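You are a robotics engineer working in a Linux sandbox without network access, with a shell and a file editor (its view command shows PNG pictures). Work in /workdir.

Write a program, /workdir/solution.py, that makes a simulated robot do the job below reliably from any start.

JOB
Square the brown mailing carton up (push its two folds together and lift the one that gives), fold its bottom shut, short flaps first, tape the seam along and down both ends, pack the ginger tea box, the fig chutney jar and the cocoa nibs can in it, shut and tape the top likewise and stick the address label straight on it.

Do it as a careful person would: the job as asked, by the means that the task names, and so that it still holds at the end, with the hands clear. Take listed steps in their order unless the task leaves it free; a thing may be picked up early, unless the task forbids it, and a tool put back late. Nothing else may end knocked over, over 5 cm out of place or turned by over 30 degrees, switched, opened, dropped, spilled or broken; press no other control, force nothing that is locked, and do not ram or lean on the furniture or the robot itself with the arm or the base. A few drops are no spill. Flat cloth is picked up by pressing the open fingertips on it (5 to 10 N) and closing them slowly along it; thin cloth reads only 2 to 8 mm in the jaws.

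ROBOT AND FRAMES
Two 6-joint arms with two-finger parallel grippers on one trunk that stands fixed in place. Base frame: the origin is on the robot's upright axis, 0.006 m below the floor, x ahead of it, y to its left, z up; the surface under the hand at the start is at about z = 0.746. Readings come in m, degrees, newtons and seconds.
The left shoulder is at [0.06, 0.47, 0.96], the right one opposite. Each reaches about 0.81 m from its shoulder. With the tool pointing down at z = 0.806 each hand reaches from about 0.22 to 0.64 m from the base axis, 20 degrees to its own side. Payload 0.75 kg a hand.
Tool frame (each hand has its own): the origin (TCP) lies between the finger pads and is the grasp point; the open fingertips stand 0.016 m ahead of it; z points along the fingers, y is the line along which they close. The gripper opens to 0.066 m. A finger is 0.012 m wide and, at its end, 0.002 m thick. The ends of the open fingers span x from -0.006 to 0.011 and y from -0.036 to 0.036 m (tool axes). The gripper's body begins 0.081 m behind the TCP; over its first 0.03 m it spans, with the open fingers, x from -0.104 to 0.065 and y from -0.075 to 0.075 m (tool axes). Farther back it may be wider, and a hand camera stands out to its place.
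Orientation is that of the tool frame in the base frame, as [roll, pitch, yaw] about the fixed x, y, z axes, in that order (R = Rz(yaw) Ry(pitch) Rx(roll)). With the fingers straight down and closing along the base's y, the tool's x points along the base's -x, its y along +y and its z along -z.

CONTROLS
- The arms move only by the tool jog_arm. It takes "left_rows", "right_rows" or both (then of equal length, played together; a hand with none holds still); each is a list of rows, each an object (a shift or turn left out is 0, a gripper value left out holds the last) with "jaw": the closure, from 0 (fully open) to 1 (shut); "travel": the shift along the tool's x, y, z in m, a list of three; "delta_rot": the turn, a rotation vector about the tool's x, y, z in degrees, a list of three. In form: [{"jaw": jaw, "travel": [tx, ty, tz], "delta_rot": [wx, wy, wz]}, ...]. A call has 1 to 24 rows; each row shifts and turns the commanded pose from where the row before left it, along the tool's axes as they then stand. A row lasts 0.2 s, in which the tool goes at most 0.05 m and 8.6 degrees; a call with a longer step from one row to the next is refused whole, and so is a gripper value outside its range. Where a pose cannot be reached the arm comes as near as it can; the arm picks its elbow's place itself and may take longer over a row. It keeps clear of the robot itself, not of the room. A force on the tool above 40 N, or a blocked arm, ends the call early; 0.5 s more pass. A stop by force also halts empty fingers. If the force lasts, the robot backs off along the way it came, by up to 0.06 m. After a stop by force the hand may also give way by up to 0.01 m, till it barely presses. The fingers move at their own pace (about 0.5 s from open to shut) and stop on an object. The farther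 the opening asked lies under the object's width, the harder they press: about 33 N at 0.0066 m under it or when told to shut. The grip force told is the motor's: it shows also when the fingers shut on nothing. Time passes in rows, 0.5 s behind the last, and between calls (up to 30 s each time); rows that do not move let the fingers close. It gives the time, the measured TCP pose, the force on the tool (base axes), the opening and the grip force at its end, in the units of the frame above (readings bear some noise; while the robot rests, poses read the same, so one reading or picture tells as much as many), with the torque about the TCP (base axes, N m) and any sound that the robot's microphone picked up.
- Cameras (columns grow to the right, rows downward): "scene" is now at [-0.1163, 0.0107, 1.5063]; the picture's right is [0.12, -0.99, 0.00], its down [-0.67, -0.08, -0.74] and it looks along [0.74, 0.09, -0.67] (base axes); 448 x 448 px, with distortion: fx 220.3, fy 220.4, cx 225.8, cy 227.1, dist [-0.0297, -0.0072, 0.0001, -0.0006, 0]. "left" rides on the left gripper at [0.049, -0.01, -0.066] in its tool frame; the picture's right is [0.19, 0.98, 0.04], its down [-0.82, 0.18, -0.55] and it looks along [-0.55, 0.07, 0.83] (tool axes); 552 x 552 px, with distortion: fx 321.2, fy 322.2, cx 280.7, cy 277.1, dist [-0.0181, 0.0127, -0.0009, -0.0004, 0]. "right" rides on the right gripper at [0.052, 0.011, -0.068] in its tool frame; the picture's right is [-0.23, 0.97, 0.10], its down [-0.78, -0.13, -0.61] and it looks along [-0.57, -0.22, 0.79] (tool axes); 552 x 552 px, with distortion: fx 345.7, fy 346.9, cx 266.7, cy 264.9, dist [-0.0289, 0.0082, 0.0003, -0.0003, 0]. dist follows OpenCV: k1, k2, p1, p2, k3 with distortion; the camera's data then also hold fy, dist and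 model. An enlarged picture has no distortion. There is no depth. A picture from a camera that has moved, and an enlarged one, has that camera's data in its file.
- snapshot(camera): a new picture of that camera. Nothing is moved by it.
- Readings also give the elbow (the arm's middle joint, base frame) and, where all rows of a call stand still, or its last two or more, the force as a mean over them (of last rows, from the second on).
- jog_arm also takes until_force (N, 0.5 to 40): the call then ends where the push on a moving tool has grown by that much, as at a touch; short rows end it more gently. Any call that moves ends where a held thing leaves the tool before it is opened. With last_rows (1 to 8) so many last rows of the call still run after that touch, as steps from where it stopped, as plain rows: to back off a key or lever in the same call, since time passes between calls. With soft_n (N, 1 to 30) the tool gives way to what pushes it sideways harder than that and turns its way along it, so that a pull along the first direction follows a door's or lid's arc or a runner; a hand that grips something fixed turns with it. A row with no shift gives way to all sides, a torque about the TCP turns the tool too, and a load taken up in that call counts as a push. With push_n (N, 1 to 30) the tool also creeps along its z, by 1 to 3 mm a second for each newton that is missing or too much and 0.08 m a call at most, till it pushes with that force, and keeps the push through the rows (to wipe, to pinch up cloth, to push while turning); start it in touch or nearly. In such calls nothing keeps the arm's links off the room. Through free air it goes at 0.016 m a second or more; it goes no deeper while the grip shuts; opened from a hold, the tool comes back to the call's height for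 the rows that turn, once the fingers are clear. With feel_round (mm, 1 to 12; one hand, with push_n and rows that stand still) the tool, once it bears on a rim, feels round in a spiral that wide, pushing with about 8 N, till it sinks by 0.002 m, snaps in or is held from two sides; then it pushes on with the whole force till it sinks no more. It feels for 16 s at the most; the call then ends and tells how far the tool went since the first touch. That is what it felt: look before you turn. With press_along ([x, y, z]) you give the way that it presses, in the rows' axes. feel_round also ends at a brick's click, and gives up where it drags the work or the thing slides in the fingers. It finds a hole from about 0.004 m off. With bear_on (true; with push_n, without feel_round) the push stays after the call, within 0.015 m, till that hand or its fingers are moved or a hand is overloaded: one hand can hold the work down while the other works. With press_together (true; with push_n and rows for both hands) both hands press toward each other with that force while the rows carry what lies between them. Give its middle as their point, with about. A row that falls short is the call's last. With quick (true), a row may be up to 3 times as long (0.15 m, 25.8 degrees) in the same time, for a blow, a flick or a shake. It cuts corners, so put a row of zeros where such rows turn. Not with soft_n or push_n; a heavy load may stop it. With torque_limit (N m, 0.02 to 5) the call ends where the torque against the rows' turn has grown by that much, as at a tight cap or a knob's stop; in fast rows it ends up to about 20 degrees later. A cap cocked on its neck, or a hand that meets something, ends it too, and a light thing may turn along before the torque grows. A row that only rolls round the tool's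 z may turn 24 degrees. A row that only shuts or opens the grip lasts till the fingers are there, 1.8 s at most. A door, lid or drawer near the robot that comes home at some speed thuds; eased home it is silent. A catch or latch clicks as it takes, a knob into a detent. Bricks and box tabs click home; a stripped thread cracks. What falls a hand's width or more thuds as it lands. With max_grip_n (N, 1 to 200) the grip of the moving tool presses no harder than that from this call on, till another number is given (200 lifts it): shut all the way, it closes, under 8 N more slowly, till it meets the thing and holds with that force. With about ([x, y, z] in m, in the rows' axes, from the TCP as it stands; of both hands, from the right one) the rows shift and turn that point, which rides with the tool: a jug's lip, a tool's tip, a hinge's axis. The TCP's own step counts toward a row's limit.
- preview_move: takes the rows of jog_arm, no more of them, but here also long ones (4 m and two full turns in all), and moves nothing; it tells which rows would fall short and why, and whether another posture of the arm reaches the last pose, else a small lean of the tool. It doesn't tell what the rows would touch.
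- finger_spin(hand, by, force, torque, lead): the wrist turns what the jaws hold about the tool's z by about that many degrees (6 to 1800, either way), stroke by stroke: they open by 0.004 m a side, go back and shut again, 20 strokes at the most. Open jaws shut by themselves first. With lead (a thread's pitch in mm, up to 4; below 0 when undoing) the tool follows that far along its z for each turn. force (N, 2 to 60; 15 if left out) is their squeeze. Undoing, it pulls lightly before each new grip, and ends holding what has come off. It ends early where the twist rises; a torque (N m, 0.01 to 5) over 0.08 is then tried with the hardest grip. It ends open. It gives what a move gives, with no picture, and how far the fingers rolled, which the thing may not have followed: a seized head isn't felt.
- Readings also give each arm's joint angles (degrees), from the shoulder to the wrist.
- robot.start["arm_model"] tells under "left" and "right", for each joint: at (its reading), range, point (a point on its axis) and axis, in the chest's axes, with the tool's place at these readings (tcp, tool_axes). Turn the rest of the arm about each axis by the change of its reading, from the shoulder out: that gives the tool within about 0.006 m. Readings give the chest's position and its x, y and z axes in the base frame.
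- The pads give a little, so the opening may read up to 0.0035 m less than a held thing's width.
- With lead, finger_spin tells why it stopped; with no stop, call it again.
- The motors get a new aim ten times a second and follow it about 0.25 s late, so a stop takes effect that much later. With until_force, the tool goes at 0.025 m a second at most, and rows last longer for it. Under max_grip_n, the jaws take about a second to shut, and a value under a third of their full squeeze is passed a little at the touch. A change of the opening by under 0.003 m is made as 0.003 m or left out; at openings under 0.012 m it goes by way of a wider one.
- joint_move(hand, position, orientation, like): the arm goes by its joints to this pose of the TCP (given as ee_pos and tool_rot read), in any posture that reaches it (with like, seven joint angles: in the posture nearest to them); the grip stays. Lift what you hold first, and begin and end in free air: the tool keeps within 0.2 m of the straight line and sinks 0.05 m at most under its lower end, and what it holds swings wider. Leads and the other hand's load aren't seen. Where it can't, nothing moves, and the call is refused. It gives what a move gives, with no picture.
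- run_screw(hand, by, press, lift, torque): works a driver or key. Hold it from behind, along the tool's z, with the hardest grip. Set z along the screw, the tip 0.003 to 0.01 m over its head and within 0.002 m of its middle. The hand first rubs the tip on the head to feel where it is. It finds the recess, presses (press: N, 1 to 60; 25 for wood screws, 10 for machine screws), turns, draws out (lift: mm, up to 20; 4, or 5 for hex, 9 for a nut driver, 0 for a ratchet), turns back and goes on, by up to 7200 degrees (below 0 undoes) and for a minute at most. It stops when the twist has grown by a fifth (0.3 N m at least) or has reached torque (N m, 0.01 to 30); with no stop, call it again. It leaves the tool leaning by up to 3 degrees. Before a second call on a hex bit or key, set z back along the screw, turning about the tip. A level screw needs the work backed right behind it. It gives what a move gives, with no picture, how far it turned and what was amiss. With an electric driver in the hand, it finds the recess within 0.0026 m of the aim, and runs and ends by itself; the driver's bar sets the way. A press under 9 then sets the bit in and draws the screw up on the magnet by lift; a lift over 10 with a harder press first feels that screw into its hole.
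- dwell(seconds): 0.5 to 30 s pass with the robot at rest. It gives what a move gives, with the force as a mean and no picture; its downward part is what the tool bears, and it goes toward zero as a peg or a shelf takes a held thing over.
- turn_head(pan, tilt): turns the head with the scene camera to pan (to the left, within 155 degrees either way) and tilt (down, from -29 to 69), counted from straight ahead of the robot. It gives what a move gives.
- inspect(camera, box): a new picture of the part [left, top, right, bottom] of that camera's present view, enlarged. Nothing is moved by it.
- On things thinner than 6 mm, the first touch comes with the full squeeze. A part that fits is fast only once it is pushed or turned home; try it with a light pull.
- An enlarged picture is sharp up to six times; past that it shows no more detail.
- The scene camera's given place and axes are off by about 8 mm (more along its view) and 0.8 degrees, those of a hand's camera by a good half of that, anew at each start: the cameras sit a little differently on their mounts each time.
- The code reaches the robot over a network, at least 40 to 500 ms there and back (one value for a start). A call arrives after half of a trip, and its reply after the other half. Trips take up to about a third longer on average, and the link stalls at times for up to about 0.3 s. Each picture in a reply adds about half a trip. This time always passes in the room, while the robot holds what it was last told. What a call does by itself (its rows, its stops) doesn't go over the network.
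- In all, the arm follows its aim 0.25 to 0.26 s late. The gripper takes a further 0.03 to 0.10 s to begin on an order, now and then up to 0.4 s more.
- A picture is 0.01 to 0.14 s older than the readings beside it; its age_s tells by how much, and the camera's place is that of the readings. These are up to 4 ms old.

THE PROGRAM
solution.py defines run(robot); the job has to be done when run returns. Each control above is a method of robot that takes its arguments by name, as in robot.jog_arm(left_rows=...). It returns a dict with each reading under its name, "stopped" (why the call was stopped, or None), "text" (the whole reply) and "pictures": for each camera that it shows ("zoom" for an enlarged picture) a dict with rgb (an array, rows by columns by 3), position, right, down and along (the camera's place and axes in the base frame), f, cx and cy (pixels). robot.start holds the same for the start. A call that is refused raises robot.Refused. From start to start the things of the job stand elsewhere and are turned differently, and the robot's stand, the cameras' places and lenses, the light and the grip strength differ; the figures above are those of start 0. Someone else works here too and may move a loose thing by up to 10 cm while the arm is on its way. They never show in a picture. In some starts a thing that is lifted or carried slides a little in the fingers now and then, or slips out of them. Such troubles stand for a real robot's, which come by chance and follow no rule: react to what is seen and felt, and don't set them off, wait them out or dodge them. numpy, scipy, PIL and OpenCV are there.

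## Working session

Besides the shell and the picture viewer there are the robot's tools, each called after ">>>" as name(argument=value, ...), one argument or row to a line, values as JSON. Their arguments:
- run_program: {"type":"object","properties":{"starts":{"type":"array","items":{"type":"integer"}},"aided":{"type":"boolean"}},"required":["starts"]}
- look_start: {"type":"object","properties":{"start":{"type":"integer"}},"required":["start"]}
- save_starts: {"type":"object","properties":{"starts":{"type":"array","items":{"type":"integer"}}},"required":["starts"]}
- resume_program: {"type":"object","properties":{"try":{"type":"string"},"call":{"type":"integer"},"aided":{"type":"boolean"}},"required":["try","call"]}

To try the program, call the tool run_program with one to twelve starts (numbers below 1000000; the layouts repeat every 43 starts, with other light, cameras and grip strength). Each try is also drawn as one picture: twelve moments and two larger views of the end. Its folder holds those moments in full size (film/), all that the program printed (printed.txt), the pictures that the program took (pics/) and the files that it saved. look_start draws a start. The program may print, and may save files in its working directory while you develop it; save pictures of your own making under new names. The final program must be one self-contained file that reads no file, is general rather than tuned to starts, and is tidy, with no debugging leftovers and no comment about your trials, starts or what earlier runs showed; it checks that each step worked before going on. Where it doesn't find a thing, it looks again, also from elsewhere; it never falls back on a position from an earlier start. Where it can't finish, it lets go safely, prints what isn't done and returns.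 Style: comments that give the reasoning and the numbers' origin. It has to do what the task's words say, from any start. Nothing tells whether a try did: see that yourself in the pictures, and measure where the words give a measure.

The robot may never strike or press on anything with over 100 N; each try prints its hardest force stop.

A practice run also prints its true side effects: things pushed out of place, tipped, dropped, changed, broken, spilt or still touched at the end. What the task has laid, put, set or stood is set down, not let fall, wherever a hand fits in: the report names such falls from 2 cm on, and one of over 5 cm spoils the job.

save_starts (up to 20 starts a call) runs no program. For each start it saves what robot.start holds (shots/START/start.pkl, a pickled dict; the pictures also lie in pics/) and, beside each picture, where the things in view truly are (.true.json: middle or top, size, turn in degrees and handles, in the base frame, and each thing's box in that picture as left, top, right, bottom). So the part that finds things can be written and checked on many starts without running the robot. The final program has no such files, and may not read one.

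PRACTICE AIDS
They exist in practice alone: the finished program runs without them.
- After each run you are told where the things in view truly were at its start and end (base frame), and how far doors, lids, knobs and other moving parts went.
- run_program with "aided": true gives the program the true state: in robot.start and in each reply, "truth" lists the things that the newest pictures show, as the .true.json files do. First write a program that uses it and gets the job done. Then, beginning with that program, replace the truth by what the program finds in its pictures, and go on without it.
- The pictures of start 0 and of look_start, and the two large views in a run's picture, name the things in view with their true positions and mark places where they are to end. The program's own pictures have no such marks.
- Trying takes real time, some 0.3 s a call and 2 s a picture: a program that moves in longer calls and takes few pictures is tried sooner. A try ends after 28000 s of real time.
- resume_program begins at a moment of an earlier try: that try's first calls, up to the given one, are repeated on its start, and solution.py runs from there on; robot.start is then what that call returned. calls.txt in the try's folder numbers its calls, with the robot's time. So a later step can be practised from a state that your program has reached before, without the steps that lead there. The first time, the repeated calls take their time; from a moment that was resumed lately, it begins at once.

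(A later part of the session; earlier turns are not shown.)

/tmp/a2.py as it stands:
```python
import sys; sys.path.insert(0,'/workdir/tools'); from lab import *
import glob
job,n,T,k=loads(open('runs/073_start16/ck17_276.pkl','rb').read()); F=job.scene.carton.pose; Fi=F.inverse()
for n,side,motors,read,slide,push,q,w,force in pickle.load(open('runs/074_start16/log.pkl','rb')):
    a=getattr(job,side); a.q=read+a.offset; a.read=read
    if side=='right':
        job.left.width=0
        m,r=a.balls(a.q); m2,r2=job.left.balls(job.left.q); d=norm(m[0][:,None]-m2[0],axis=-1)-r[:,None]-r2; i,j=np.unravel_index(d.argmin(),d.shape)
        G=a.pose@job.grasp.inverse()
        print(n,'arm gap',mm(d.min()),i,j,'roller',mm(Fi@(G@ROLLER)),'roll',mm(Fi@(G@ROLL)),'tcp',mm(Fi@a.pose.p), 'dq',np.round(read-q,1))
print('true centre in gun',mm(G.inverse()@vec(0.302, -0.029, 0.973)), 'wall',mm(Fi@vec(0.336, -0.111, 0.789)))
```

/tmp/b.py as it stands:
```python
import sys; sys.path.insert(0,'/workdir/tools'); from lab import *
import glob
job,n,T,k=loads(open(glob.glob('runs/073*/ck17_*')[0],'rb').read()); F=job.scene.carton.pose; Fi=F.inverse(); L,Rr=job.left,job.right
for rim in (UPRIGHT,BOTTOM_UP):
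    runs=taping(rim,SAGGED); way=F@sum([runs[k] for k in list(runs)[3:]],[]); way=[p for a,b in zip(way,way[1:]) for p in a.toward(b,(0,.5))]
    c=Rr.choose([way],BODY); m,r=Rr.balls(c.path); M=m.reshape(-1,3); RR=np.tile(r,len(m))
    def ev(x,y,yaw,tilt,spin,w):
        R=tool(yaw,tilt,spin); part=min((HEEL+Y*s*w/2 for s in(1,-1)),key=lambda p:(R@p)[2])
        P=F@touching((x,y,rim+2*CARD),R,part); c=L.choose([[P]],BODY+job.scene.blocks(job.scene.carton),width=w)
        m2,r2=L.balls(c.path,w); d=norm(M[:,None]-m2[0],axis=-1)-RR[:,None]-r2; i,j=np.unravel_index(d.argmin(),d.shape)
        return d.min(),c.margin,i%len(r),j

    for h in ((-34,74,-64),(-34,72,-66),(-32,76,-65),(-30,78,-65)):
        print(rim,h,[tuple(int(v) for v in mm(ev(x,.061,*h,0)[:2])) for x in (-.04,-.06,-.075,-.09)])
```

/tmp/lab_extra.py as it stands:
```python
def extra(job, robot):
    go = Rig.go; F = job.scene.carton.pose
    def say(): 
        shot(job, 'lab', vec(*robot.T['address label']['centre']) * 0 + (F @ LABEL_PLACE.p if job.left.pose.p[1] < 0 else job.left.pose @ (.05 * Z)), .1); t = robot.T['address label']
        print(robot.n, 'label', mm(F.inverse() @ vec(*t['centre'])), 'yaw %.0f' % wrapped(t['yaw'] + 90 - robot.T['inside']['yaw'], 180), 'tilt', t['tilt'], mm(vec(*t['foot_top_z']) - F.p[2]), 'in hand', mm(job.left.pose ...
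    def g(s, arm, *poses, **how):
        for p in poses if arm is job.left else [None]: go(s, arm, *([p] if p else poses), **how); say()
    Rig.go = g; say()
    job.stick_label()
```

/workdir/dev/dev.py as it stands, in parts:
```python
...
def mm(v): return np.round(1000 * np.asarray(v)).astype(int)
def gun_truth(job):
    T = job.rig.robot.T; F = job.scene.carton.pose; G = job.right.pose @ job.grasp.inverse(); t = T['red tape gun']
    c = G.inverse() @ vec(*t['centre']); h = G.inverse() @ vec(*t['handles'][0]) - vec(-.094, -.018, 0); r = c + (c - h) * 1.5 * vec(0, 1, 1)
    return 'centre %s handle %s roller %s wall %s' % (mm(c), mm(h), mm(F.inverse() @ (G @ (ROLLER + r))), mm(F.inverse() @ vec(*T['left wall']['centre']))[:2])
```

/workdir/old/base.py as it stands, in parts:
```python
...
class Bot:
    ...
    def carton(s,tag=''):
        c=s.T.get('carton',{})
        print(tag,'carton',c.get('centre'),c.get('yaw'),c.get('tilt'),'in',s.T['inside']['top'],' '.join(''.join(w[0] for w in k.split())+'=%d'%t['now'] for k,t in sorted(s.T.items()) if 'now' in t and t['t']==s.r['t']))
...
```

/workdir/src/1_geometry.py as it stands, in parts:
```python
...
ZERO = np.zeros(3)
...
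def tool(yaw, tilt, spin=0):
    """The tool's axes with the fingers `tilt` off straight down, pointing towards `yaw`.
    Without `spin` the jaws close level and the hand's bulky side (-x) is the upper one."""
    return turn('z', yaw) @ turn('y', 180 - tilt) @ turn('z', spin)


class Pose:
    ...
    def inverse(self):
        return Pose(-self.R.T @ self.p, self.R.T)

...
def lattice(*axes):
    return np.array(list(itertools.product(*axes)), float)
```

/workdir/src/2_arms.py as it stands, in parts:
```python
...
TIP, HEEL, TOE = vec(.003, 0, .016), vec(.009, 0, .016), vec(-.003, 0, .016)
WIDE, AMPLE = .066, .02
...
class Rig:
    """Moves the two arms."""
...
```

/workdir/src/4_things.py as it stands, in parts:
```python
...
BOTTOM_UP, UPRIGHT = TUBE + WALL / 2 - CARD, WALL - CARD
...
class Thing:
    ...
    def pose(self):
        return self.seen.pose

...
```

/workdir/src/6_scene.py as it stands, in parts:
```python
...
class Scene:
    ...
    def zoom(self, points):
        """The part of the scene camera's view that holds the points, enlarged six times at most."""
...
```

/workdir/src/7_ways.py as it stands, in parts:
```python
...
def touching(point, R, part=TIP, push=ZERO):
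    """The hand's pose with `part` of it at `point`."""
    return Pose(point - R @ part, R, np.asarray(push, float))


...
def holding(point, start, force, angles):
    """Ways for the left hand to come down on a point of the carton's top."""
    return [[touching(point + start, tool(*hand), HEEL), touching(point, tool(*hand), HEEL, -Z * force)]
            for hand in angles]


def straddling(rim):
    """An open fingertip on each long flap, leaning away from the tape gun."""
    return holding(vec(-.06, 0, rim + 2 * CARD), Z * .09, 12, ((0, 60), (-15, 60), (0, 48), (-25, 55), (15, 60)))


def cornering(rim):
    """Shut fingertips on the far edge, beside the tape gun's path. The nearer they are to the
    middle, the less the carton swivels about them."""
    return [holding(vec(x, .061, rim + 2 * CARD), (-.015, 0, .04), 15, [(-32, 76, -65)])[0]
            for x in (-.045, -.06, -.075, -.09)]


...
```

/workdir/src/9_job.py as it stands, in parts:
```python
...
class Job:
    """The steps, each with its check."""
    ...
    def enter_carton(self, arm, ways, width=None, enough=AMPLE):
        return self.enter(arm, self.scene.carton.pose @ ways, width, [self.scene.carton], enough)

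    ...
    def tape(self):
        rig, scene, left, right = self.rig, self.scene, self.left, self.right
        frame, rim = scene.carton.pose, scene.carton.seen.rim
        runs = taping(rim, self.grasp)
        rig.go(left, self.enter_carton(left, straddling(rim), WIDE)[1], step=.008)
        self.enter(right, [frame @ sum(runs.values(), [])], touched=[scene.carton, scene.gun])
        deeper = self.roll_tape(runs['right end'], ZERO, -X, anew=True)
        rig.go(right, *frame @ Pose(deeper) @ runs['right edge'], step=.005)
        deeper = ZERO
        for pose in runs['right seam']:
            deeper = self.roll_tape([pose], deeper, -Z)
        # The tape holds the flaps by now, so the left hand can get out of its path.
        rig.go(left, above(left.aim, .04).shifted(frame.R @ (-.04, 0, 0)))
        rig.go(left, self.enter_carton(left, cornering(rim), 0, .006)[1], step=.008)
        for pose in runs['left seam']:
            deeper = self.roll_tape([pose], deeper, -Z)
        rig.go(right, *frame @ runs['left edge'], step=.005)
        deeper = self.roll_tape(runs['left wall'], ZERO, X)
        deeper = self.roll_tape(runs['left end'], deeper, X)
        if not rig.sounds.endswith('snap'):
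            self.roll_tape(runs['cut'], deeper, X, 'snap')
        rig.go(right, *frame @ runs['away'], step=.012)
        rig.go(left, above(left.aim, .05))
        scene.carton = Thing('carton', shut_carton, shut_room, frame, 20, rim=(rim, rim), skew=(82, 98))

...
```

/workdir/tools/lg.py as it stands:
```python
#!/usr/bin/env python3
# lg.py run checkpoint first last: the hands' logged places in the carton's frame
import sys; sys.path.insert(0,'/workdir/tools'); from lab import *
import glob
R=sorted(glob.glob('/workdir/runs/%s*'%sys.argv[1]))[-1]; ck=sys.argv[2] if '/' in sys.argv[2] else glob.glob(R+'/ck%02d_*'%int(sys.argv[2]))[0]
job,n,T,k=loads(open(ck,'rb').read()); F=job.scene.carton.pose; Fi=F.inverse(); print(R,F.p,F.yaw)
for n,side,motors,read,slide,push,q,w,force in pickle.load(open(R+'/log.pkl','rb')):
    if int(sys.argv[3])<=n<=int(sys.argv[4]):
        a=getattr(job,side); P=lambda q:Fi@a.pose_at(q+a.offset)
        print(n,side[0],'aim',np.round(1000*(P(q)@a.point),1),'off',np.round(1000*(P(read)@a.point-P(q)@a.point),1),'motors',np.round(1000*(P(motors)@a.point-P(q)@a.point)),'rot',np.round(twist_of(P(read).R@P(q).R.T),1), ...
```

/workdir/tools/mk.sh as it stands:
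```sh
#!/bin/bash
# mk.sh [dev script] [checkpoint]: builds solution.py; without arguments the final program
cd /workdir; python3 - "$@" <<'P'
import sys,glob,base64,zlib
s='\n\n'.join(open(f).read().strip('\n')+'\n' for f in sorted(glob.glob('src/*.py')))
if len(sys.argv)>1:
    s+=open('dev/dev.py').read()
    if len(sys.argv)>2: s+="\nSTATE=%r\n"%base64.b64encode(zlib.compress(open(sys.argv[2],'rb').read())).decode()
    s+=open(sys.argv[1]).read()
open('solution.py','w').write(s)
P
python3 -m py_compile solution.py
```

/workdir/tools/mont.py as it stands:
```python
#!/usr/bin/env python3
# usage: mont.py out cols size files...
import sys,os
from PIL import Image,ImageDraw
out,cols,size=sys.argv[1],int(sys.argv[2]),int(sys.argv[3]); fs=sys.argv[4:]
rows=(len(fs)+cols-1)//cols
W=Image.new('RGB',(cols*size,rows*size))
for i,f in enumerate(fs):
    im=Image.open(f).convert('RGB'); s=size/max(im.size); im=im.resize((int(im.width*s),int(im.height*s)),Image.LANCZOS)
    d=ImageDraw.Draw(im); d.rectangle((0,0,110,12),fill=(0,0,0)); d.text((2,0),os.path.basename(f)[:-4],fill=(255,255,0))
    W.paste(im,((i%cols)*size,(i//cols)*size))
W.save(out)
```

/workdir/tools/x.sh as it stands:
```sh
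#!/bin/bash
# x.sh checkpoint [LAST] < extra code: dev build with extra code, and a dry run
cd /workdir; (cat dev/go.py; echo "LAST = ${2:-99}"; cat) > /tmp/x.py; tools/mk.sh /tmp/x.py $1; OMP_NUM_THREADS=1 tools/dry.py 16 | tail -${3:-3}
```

```bash
cd /workdir; tools/lg.py 075 runs/073_start16/ck17_276.pkl 282 300; sed -i 's/074_start16/075_start16/; s/0.302, -0.029, 0.973/0.299, -0.04, 0.943/; s/0.336, -0.111, 0.789/0.337, -0.113, 0.789/' /tmp/a2.py; python3 /tmp/a2.py | tail -4
```

```text
/workdir/runs/075_start16 [ 0.3594 -0.2118  0.7373] -75.6766510928852
282 r aim [122.9   0.   62.5] off [-5.3  0.2 -2.9] motors [-20.  14.  19.] rot [-0.2  0.9  0.2] push [-3. -0.  0.] felt [-5.7 -1.7 11.5]
283 r aim [120.4  -0.   62.5] off [-3.9 -0.9 -3.5] motors [-20.  14.  19.] rot [-0.3  0.5  0.8] push [-3. -0.  0.] felt [-4.8 -2.1 11.5]
284 r aim [102.9   0.  113.5] off [2.9 2.3 1.7] motors [-6.  7.  7.] rot [ 0.4 -0.4  0.8] push [-1. -0. -3.] felt [-7.1  5.4  1.6]
285 r aim [ 70.    0.  113.5] off [-0.8  3.3  3.1] motors [-7.  7.  7.] rot [0.7 0.2 0.9] push [-1. -0. -3.] felt [-7.   6.8  1.8]
286 r aim [ 70.   0. 111.] off [-2.7  5.1  5.7] motors [-6.  2.  1.] rot [1.1 0.2 0.9] push [-1. -0. -3.] felt [-1.5 -0.6 -9.2]
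287 r aim [ 35.   0. 111.] off [-0.4  3.6  4.9] motors [-8.  6.  7.] rot [0.7 0.1 0.8] push [-1. -0. -3.] felt [-7.8  5.8  1.1]
288 l aim [-97.1  -0.8 149.7] off [-0.2 -2.4  0.1] motors [ 2.  2. 30.] rot [ 0.4 -0.2  0.3] push [0. 0. 0.] felt [-13.2  -4.    5.5]
289 l aim [-101.6   65.3  147. ] off [-1.4 -1.6 -0.4] motors [ 0. -3.  3.] rot [0.3 0.1 0.1] push [0. 0. 0.] felt [-2.5 -1.3 -3.4]
290 l aim [-86.6  65.3 107. ] off [-0.8  4.2  1.8] motors [ -3.   1. -31.] rot [0.5 0.1 1.3] push [  0.   0. -15.] felt [ 22.7   9.1 -23.5]
291 r aim [ -0.   0. 111.] off [-0.8  3.1  3.2] motors [-9.  6.  7.] rot [0.5 0.2 0.8] push [-1. -0. -3.] felt [-8.7  4.7  0.9]
292 r aim [-35.   0. 111.] off [-1.1  1.   1.5] motors [-9.  4.  6.] rot [0.2 0.3 0.6] push [-1. -0. -3.] felt [-10.5   5.    0.6]
293 r aim [-70.   0. 111.] off [-1.3 -0.7 -0.4] motors [-10.   2.   5.] rot [-0.   0.4  0.6] push [-1. -0. -3.] felt [-10.9   5.8   1.9]
294 r aim [-105.    0.  111.] off [-2.6 -1.8 -1.6] motors [-10.   2.   5.] rot [-0.1  0.7  0.6] push [-1. -0. -3.] felt [-14.5   5.8   2.9]
295 r aim [-142.9    0.    88.5] off [ 1.8 -3.9 -1.1] motors [ 0.  3. 14.] rot [-0.3 -0.1  0.2] push [0. 0. 0.] felt [-20.2   6.4   4.7]
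296 r aim [-120.9   -0.    76.5] off [ 2.9 -5.1  0.2] motors [15.  2. 15.] rot [-0.1 -0.2 -0.1] push [2.7 0.  0. ] felt [10.3 -0.7 -0.8]
297 r aim [-118.4    0.    76.5] off [ 2.5 -5.5 -2.2] motors [11.  5. 32.] rot [-0.  -0.1 -0. ] push [2.7 0.  0. ] felt [25.5 -8.   7. ]
298 r aim [-115.9   -0.    76.5] off [ 0.5 -5.7 -1.6] motors [11.  5. 32.] rot [0.1 0.3 0. ] push [2.7 0.  0. ] felt [26.4 -7.6  6.5]
299 r aim [-113.4    0.    76.5] off [-1.8 -5.8 -1.1] motors [11.  5. 32.] rot [0.1 0.6 0.1] push [2.7 0.  0. ] felt [26.1 -7.   7.2]
300 r aim [-110.9   -0.    76.5] off [-3.7 -6.1 -1.1] motors [11.  5. 32.] rot [0.3 1.1 0.2] push [2.7 0.  0. ] felt [28.5 -6.4  5.9]
298 arm gap 39 7 8 roller [-115   -6   75] roll [-148   -6  188] tcp [-230    4  229] dq [ 0.5 -0.8  1.6  0.2  0.1  1.2]
299 arm gap 39 7 8 roller [-115   -6   75] roll [-147   -6  189] tcp [-229    3  230] dq [ 0.6 -0.7  1.2  0.2 -0.   1.2]
300 arm gap 40 7 8 roller [-115   -6   75] roll [-146   -7  189] tcp [-227    2  231] dq [ 0.7 -1.   1.5  0.3  0.2  1.6]
true centre in gun [ 3 -3  9] wall [-101    3   52]
```

```bash
cd /workdir; sed -i 's/for h in (.*):/for h in ((-32,66,-62),(-30,67,-60),(-28,68,-58),(-34,66,-62)):/' /tmp/b.py; python3 /tmp/b.py
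```

```text
0.0975 (-32, 66, -62) [(21, -26), (21, 0), (21, 9), (21, 16)]
0.0975 (-30, 67, -60) [(18, -11), (18, 4), (18, 12), (18, 19)]
0.0975 (-28, 68, -58) [(14, -5), (14, 8), (14, 15), (14, 20)]
0.0975 (-34, 66, -62) [(20, -26), (23, -6), (23, 5), (23, 13)]
0.1725 (-32, 66, -62) [(20, -13), (21, 4), (21, 17), (21, 20)]
0.1725 (-30, 67, -60) [(18, -6), (18, 11), (18, 20), (18, 20)]
0.1725 (-28, 68, -58) [(14, 1), (14, 18), (14, 20), (14, 20)]
0.1725 (-34, 66, -62) [(19, -20), (23, -2), (23, 11), (23, 20)]
```

```bash
cd /workdir; python3 - <<'E'
import sys; sys.path.insert(0,'tools'); from ed import *
sub("[(-32, 76, -65)]","[(-31, 66, -61)]")
cut("    return [[touching(point + start, tool(*hand), HEEL)","\n\n\ndef straddling","""    return [[touching(point + off, tool(*hand), HEEL, -Z * push) for off, push in ((start, 0), (.012 * Z, 0), (ZERO, force))]
            for hand in angles]""")
sub("rig.go(left, self.enter_carton(left, straddling(rim), WIDE)[1], step=.008)","rig.go(left, *self.enter_carton(left, straddling(rim), WIDE)[1:], step=.008)")
sub("rig.go(left, self.enter_carton(left, cornering(rim), 0, .006)[1], step=.008)","rig.go(left, *self.enter_carton(left, cornering(rim), 0, .006)[1:], step=.008)")
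E
cat > /tmp/tape_extra.py <<'E'
_t = Job.tape
def _tape(s):
    go = Rig.go
    def g(r, arm, *p, **k):
        go(r, arm, *p, **k); s.scene.zoom(s.right.pose.p + .17 * lattice(*[(-1, 1)] * 3) - .1 * Z); print(r.robot.n, arm.side[0], mm(s.scene.carton.pose.inverse() @ (s.right.pose @ s.right.point)), gun_truth(s), s.right.width)
    Rig.go = g
    if s.scene.carton.seen.rim < .12: s.scene.carton.seen.rim = UPRIGHT
    try: _t(s)
    finally: Rig.go = go
Job.tape = _tape
E
cat /tmp/tape_extra.py /tmp/lab_extra.py | tools/x.sh runs/073_start16/ck17_276.pkl 19
```

```text
354 label [-292  258   75] yaw -59 tilt 0 [74 76] in hand [-273  183  -91] tips [-115  -18  193] [  5 -18 114]
356 label [-292  258   75] yaw -59 tilt 0 [74 76] in hand [-273  183  -91] tips [-115  -18  193] [118 -18 200]
== dry 16: 80 calls, 27 pics, sim 198 s, cpu 3 s
```

>>> resume_program(
  try="073_start16",
  call=276,
  aided=true,
)

```text
start 16: the program ran to its end; ended at 1049 s after 88 calls; force stops 0; side effects: none; picture: runs/076_start16/film.png
truly, at the start (base frame, m): brown mailing carton middle [0.44, -0.133, 0.739], turned -101.0 degrees; ginger tea box middle [0.271, 0.129, 0.766], turned -34.0 degrees; brown mailing carton inside top [0.396, -0.124, 0.815], turned -101.0 degrees; fig chutney jar middle [0.41, 0.119, 0.77], turned -80.0 degrees; cocoa nibs can middle [0.339, 0.207, 0.77], turned -114.0 degrees; address label middle [0.537, 0.135, 0.812], turned -70.0 degrees; brown mailing carton front bottom flap middle [0.352, -0.116, 0.739], turned to 0.0 degrees (shut 90.0, open 0.0); brown mailing carton back bottom flap middle [0.324, -0.263, 0.748], turned to 0.0 degrees (shut 90.0, open 0.0); brown mailing carton back wall middle [0.412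, -0.28, 0.748], turned to 178.0 degrees (shut 90.0, open 0.0); brown mailing carton left bottom flap middle [0.363, -0.082, 0.745], turned to 0.0 degrees (shut 90.0, open 0.0); brown mailing carton left wall middle [0.446, -0.098, 0.745], turned to 2.0 degrees (shut 90.0, open 0.0); brown mailing carton front top flap middle [0.527, -0.149, 0.739], turned to 0.0 degrees (shut 90.0, open 0.0); brown mailing carton back top flap middle [0.499, -0.296, 0.748], turned to 0.0 degrees (shut 90.0, open 0.0); brown mailing carton left top flap middle [0.53, -0.114, 0.745], turned to 0.0 degrees (shut 90.0, open 0.0); label feeder middle [0.561, 0.144, 0.774], turned -70.0 degrees; carton leaflet middle [0.695, -0.222, 0.87], turned -92.0 degrees
truly, at the end (base frame, m): brown mailing carton middle [0.434, -0.182, 0.789], turned -72.0 degrees; ginger tea box middle [0.376, -0.228, 0.772], turned 11.0 degrees; address label middle [0.34, -0.214, 0.843], turned -162.0 degrees; brown mailing carton left top flap middle [0.338, -0.136, 0.836], turned to 89.9 degrees (shut 90.0, open 0.0); brown mailing carton right top flap middle [0.384, -0.276, 0.836], turned to 89.9 degrees (shut 90.0, open 0.0); brown mailing carton left wall middle [0.326, -0.1, 0.789], turned to 89.9 degrees (shut 90.0, open 0.0); brown mailing carton back top flap middle [0.324, -0.218, 0.84], turned to 90.2 degrees (shut 90.0, open 0.0); brown mailing carton front top flap middle [0.397, -0.194, 0.84], turned to 90.2 degrees (shut 90.0, open 0.0); brown mailing carton right wall middle [0.396, -0.312, 0.789], turned to 89.9 degrees (shut 90.0, open 0.0); brown mailing carton left bottom flap middle [0.338, -0.136, 0.742], turned to 89.7 degrees (shut 90.0, open 0.0); brown mailing carton back wall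 middle [0.288, -0.23, 0.789], turned to 90.1 degrees (shut 90.0, open 0.0); red tape gun middle [0.432, -0.575, 0.766], turned -34.0 degrees; carton leaflet middle [0.695, -0.222, 0.87], turned -92.0 degrees; label feeder middle [0.561, 0.144, 0.774], turned -70.0 degrees
truly, parts that move: brown mailing carton front bottom flap turns from 90 (shut) to 0 (open) degrees: 0 at the start, 0 to 0 on the way, 0 at the end; brown mailing carton back bottom flap turns from 90 (shut) to 0 (open) degrees: 0 at the start, 0 to 0 on the way, 0 at the end; brown mailing carton back wall turns from 90 (shut) to 0 (open) degrees: 178 at the start, 90.1 to 178 on the way, 90.1 at the end; brown mailing carton left bottom flap turns from 90 (shut) to 0 (open) degrees: 0 at the start, 0 to 89.7 on the way, 89.7 at the end; brown mailing carton left wall turns from 90 (shut) to 0 (open) degrees: 2 at the start, 2 to 89.9 on the way, 89.9 at the end; brown mailing carton front top flap turns from 90 (shut) to 0 (open) degrees: 0 at the start, 0 to 90.3 on the way, 90.2 at the end; brown mailing carton back top flap turns from 90 (shut) to 0 (open) degrees: 0 at the start, 0 to 90.3 on the way, 90.2 at the end; brown mailing carton left top flap turns from 90 (shut) to 0 (open) degrees: 0 at the start, 0 to 90 on the way, 89.9 at the end
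r [-123   -7   75] centre [ 3 -3  9] handle [ 3 -2  4] roller [-124  -23   69] wall [-109   -2] 0.0215
   TXT 310 heard: rip, snap, rip
311 r [-121   -9   50] centre [ 2 -3  8] handle [ 2 -1  4] roller [-124  -22   45] wall [-108   -2] 0.0215
   TXT 312 heard: snap
313 r [-126   -6   58] centre [ 4 -3  9] handle [3 0 3] roller [-132  -23   51] wall [-107   -2] 0.0215
316 r [100  -1 152] centre [ 4 -3  8] handle [ 5 -1  4] roller [ 95 -16 146] wall [-106   -2] 0.0215
318 l [101  -1 152] centre [ 4 -4  8] handle [ 4 -1  3] roller [ 94 -18 146] wall [-107   -2] 0.0215
== 18 lay_gun n=318 t=923
  318 enter right 0.020 #0 [-19.  10. 104.   0.  66.  17.]
  324 look tape gun(hand) q0.85 (0.432 -0.573 -34) moved [ 1. -0.]  err [-0.  2.] 0 
  325 look carton q0.69 (0.366 -0.216 -72) moved [ 7. -4.] rim=0.0975 skew=91.8
        true tilt 90 yaw -75.0 mid [ 0.366 -0.216  0.789] front [0.439, -0.191, 0.789] btf=90 bw=90 ftf=90 lbf=90 ltf=90 lw=90 rtf=90 rw=90
== 19 take_label n=325 t=943
   TXT 326 left hand out of reach, approached as far as the arm can: row 16 (row 16: the arm can't take that pose from this posture; short by 0.018 m and 3.0 degrees)
  329 look label feeder q0.89 (0.563 0.143 -70) moved [-0. -0.]  err [ 2. -1.] -0 
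  329 enter left 0.020 #0 [-64.  44.  87.  79.  72. 141.]
336 label [-281  208  149] yaw -85 tilt 35 [120 178] in hand [ 0 11 56] tips [-277  174  173] [334 -87 105]
  341 enter right 0.020 #0 [  14.    3.  111.   16.   69. -100.]
345 label [ 10 -23 133] yaw 2 tilt 33 [104 161] in hand [ 4 10 58] tips [-26 -22 157] [116 -20 193]
347 label [  4 -23 120] yaw 2 tilt 16 [104 136] in hand [ 5 -6 58] tips [-37 -21 131] [116 -20 193]
349 label [  1 -22 113] yaw 2 tilt 1 [104 121] in hand [  5 -17  56] tips [-41 -20 115] [116 -20 193]
352 label [  1 -22 113] yaw 2 tilt 0 [104 121] in hand [  5 -17  56] tips [-41 -20 115] [ 17 -17 107]
354 label [ -2 -21 108] yaw 2 tilt 0 [104 112] in hand [  4 -15  55] tips [-43 -20 112] [ 15 -17 107]
356 label [ -3 -22 106] yaw 2 tilt 0 [104 107] in hand [  7 -14  94] tips [-79 -18 128] [ 14 -17 107]
358 label [ -3 -22 106] yaw 2 tilt 0 [104 107] in hand [  7  20 149] tips [-113  -19  182] [ 14 -17 107]
360 label [-55 -23 106] yaw 0 tilt 0 [104 107] in hand [  8  44 102] tips [-113  -19  183] [  5 -23 117]
362 label [-10 -24 106] yaw 3 tilt 0 [104 107] in hand [  9  24 143] tips [-113  -19  183] [  6 -22 116]
364 label [-10 -24 106] yaw 3 tilt 0 [104 107] in hand [  9  24 143] tips [-113  -19  183] [115 -20 192]
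```

```bash
cd /workdir; head -40 runs/076_start16/printed.txt; tools/mont.py /tmp/m.png 4 400 runs/076_start16/s*_lab.jpg
```

```text
== 17 tape n=276 t=836
  276 enter left 0.020 #1 [ -57.   41.   69.  116.  -32. -101.]
279 l [116 -19 245] centre [1 1 3] handle [ 2 -1  1] roller [119 -25 243] wall [-113   -2] 0.0218
  279 enter right 0.020 #0 [ 32. -26. 131. 132. -32.  41.]
284 r [117  -1  59] centre [1 1 3] handle [ 2 -1  2] roller [122  -6  60] wall [-113   -2] 0.0218
   TXT 285 heard: rip, snap, rip
286 r [117  -1  59] centre [1 1 4] handle [ 2 -2  3] roller [123  -6  59] wall [-113   -2] 0.0218
   TXT 287 heard: rip, rip
288 r [107   1 114] centre [2 1 3] handle [ 3 -1  3] roller [112  -2 113] wall [-113   -2] 0.0218
   TXT 289 heard: rip
290 r [ 69   3 117] centre [0 4 3] handle [ 3 -5  2] roller [ 86   0 121] wall [-113   -2] 0.0222
   TXT 291 heard: rip
292 r [ 35   1 116] centre [-1  4  3] handle [ 3 -6  2] roller [ 52  -3 121] wall [-113   -2] 0.0222
294 l [ 34   1 116] centre [0 5 3] handle [ 3 -4  2] roller [ 52  -3 121] wall [-113   -2] 0.0222
  294 enter left 0.011 #2 [ -44.   55.   56.  106.  -57. -140.]
297 l [ 34   1 116] centre [-1  4  3] handle [ 3 -5  2] roller [ 50  -3 120] wall [-113   -2] 0.0222
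   TXT 298 heard: rip, rip
299 r [ -2   1 114] centre [0 4 3] handle [ 2 -4  2] roller [ 13  -4 119] wall [-113   -2] 0.0222
   TXT 300 heard: rip, rip
301 r [-38  -1 113] centre [0 4 3] handle [ 3 -5  2] roller [-21  -6 120] wall [-113   -2] 0.0222
   TXT 302 heard: rip, rip
303 r [-73  -1 111] centre [0 4 3] handle [ 2 -5  3] roller [-56  -4 120] wall [-113   -2] 0.0222
   TXT 304 heard: rip, rip
305 r [-107   -3  110] centre [-1  4  2] handle [ 2 -4  2] roller [-94  -6 119] wall [-113   -2] 0.0222
307 r [-140   -5   87] centre [1 2 2] handle [ 3 -3  4] roller [-133   -5   92] wall [-113   -2] 0.0218
   TXT 308 heard: rip
309 r [-123   -7   75] centre [ 3 -3  9] handle [ 3 -2  4] roller [-124  -23   69] wall [-109   -2] 0.0215
   TXT 310 heard: rip, snap, rip
311 r [-121   -9   50] centre [ 2 -3  8] handle [ 2 -1  4] roller [-124  -22   45] wall [-108   -2] 0.0215
   TXT 312 heard: snap
313 r [-126   -6   58] centre [ 4 -3  9] handle [3 0 3] roller [-132  -23   51] wall [-107   -2] 0.0215
316 r [100  -1 152] centre [ 4 -3  8] handle [ 5 -1  4] roller [ 95 -16 146] wall [-106   -2] 0.0215
318 l [101  -1 152] centre [ 4 -4  8] handle [ 4 -1  3] roller [ 94 -18 146] wall [-107   -2] 0.0215
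== 18 lay_gun n=318 t=923
  318 enter right 0.020 #0 [-19.  10. 104.   0.  66.  17.]
  324 look tape gun(hand) q0.85 (0.432 -0.573 -34) moved [ 1. -0.]  err [-0.  2.] 0 
  325 look carton q0.69 (0.366 -0.216 -72) moved [ 7. -4.] rim=0.0975 skew=91.8
        true tilt 90 yaw -75.0 mid [ 0.366 -0.216  0.789] front [0.439, -0.191, 0.789] btf=90 bw=90 ftf=90 lbf=90 ltf=90 lw=90 rtf=90 rw=90
== 19 take_label n=325 t=943
   TXT 326 left hand out of reach, approached as far as the arm can: row 16 (row 16: the arm can't take that pose from this posture; short by 0.018 m and 3.0 degrees)
```

View /tmp/m.png

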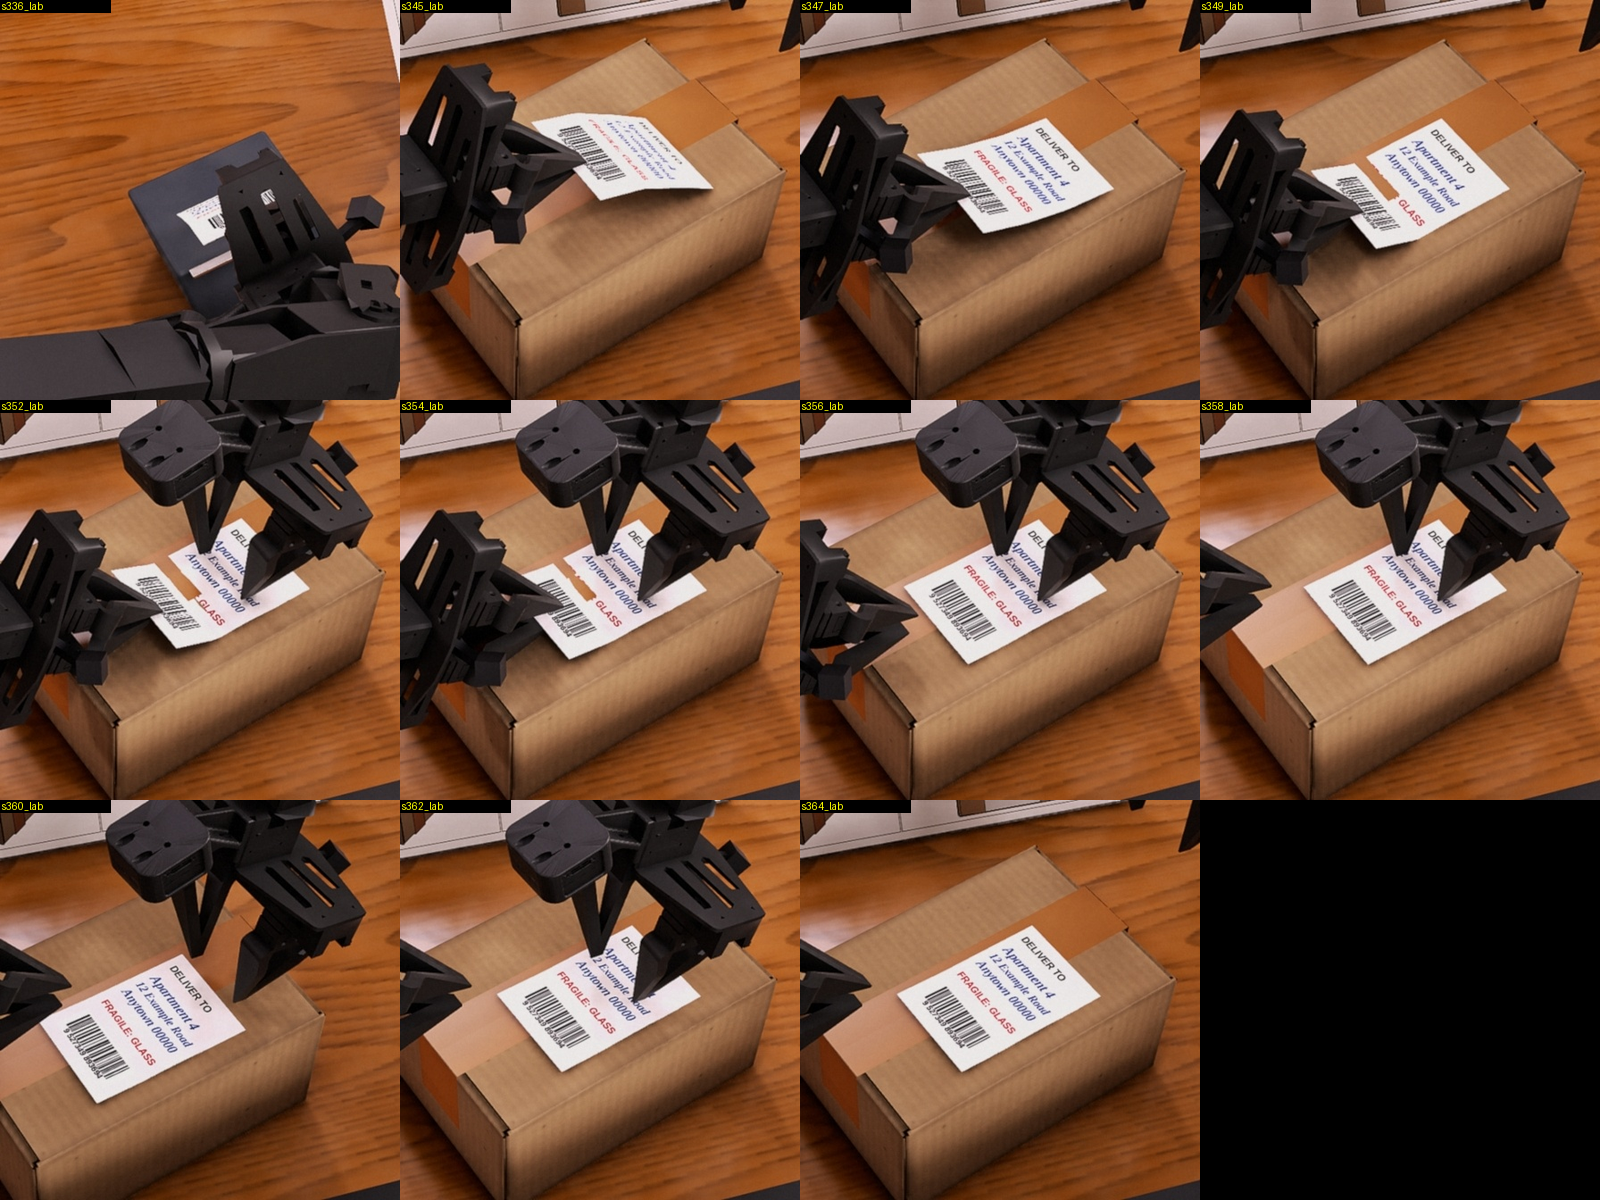

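```bash
cd /workdir; tools/mont.py /tmp/m.png 3 448 runs/076_start16/fit325_0.jpg runs/076_start16/fit329_0.jpg $(ls runs/064_start16/fit1[5-7]*_0.jpg | tail -1); cat src/5_calibration.py | grep -n "def \|top" 
```

```text
14:def grain(view, surface):
23:    def mean(image, width):
32:def shift_between(first, second, row, column, reach):
34:    def around(image, half):
51:def match_grain(views, surface, reach, dice):
68:def calibrate(shots, arms, table, relief, dice):
74:    def slip(errors):
77:    def cameras(errors):
83:    def paired(errors):
87:    def misses(errors):
```

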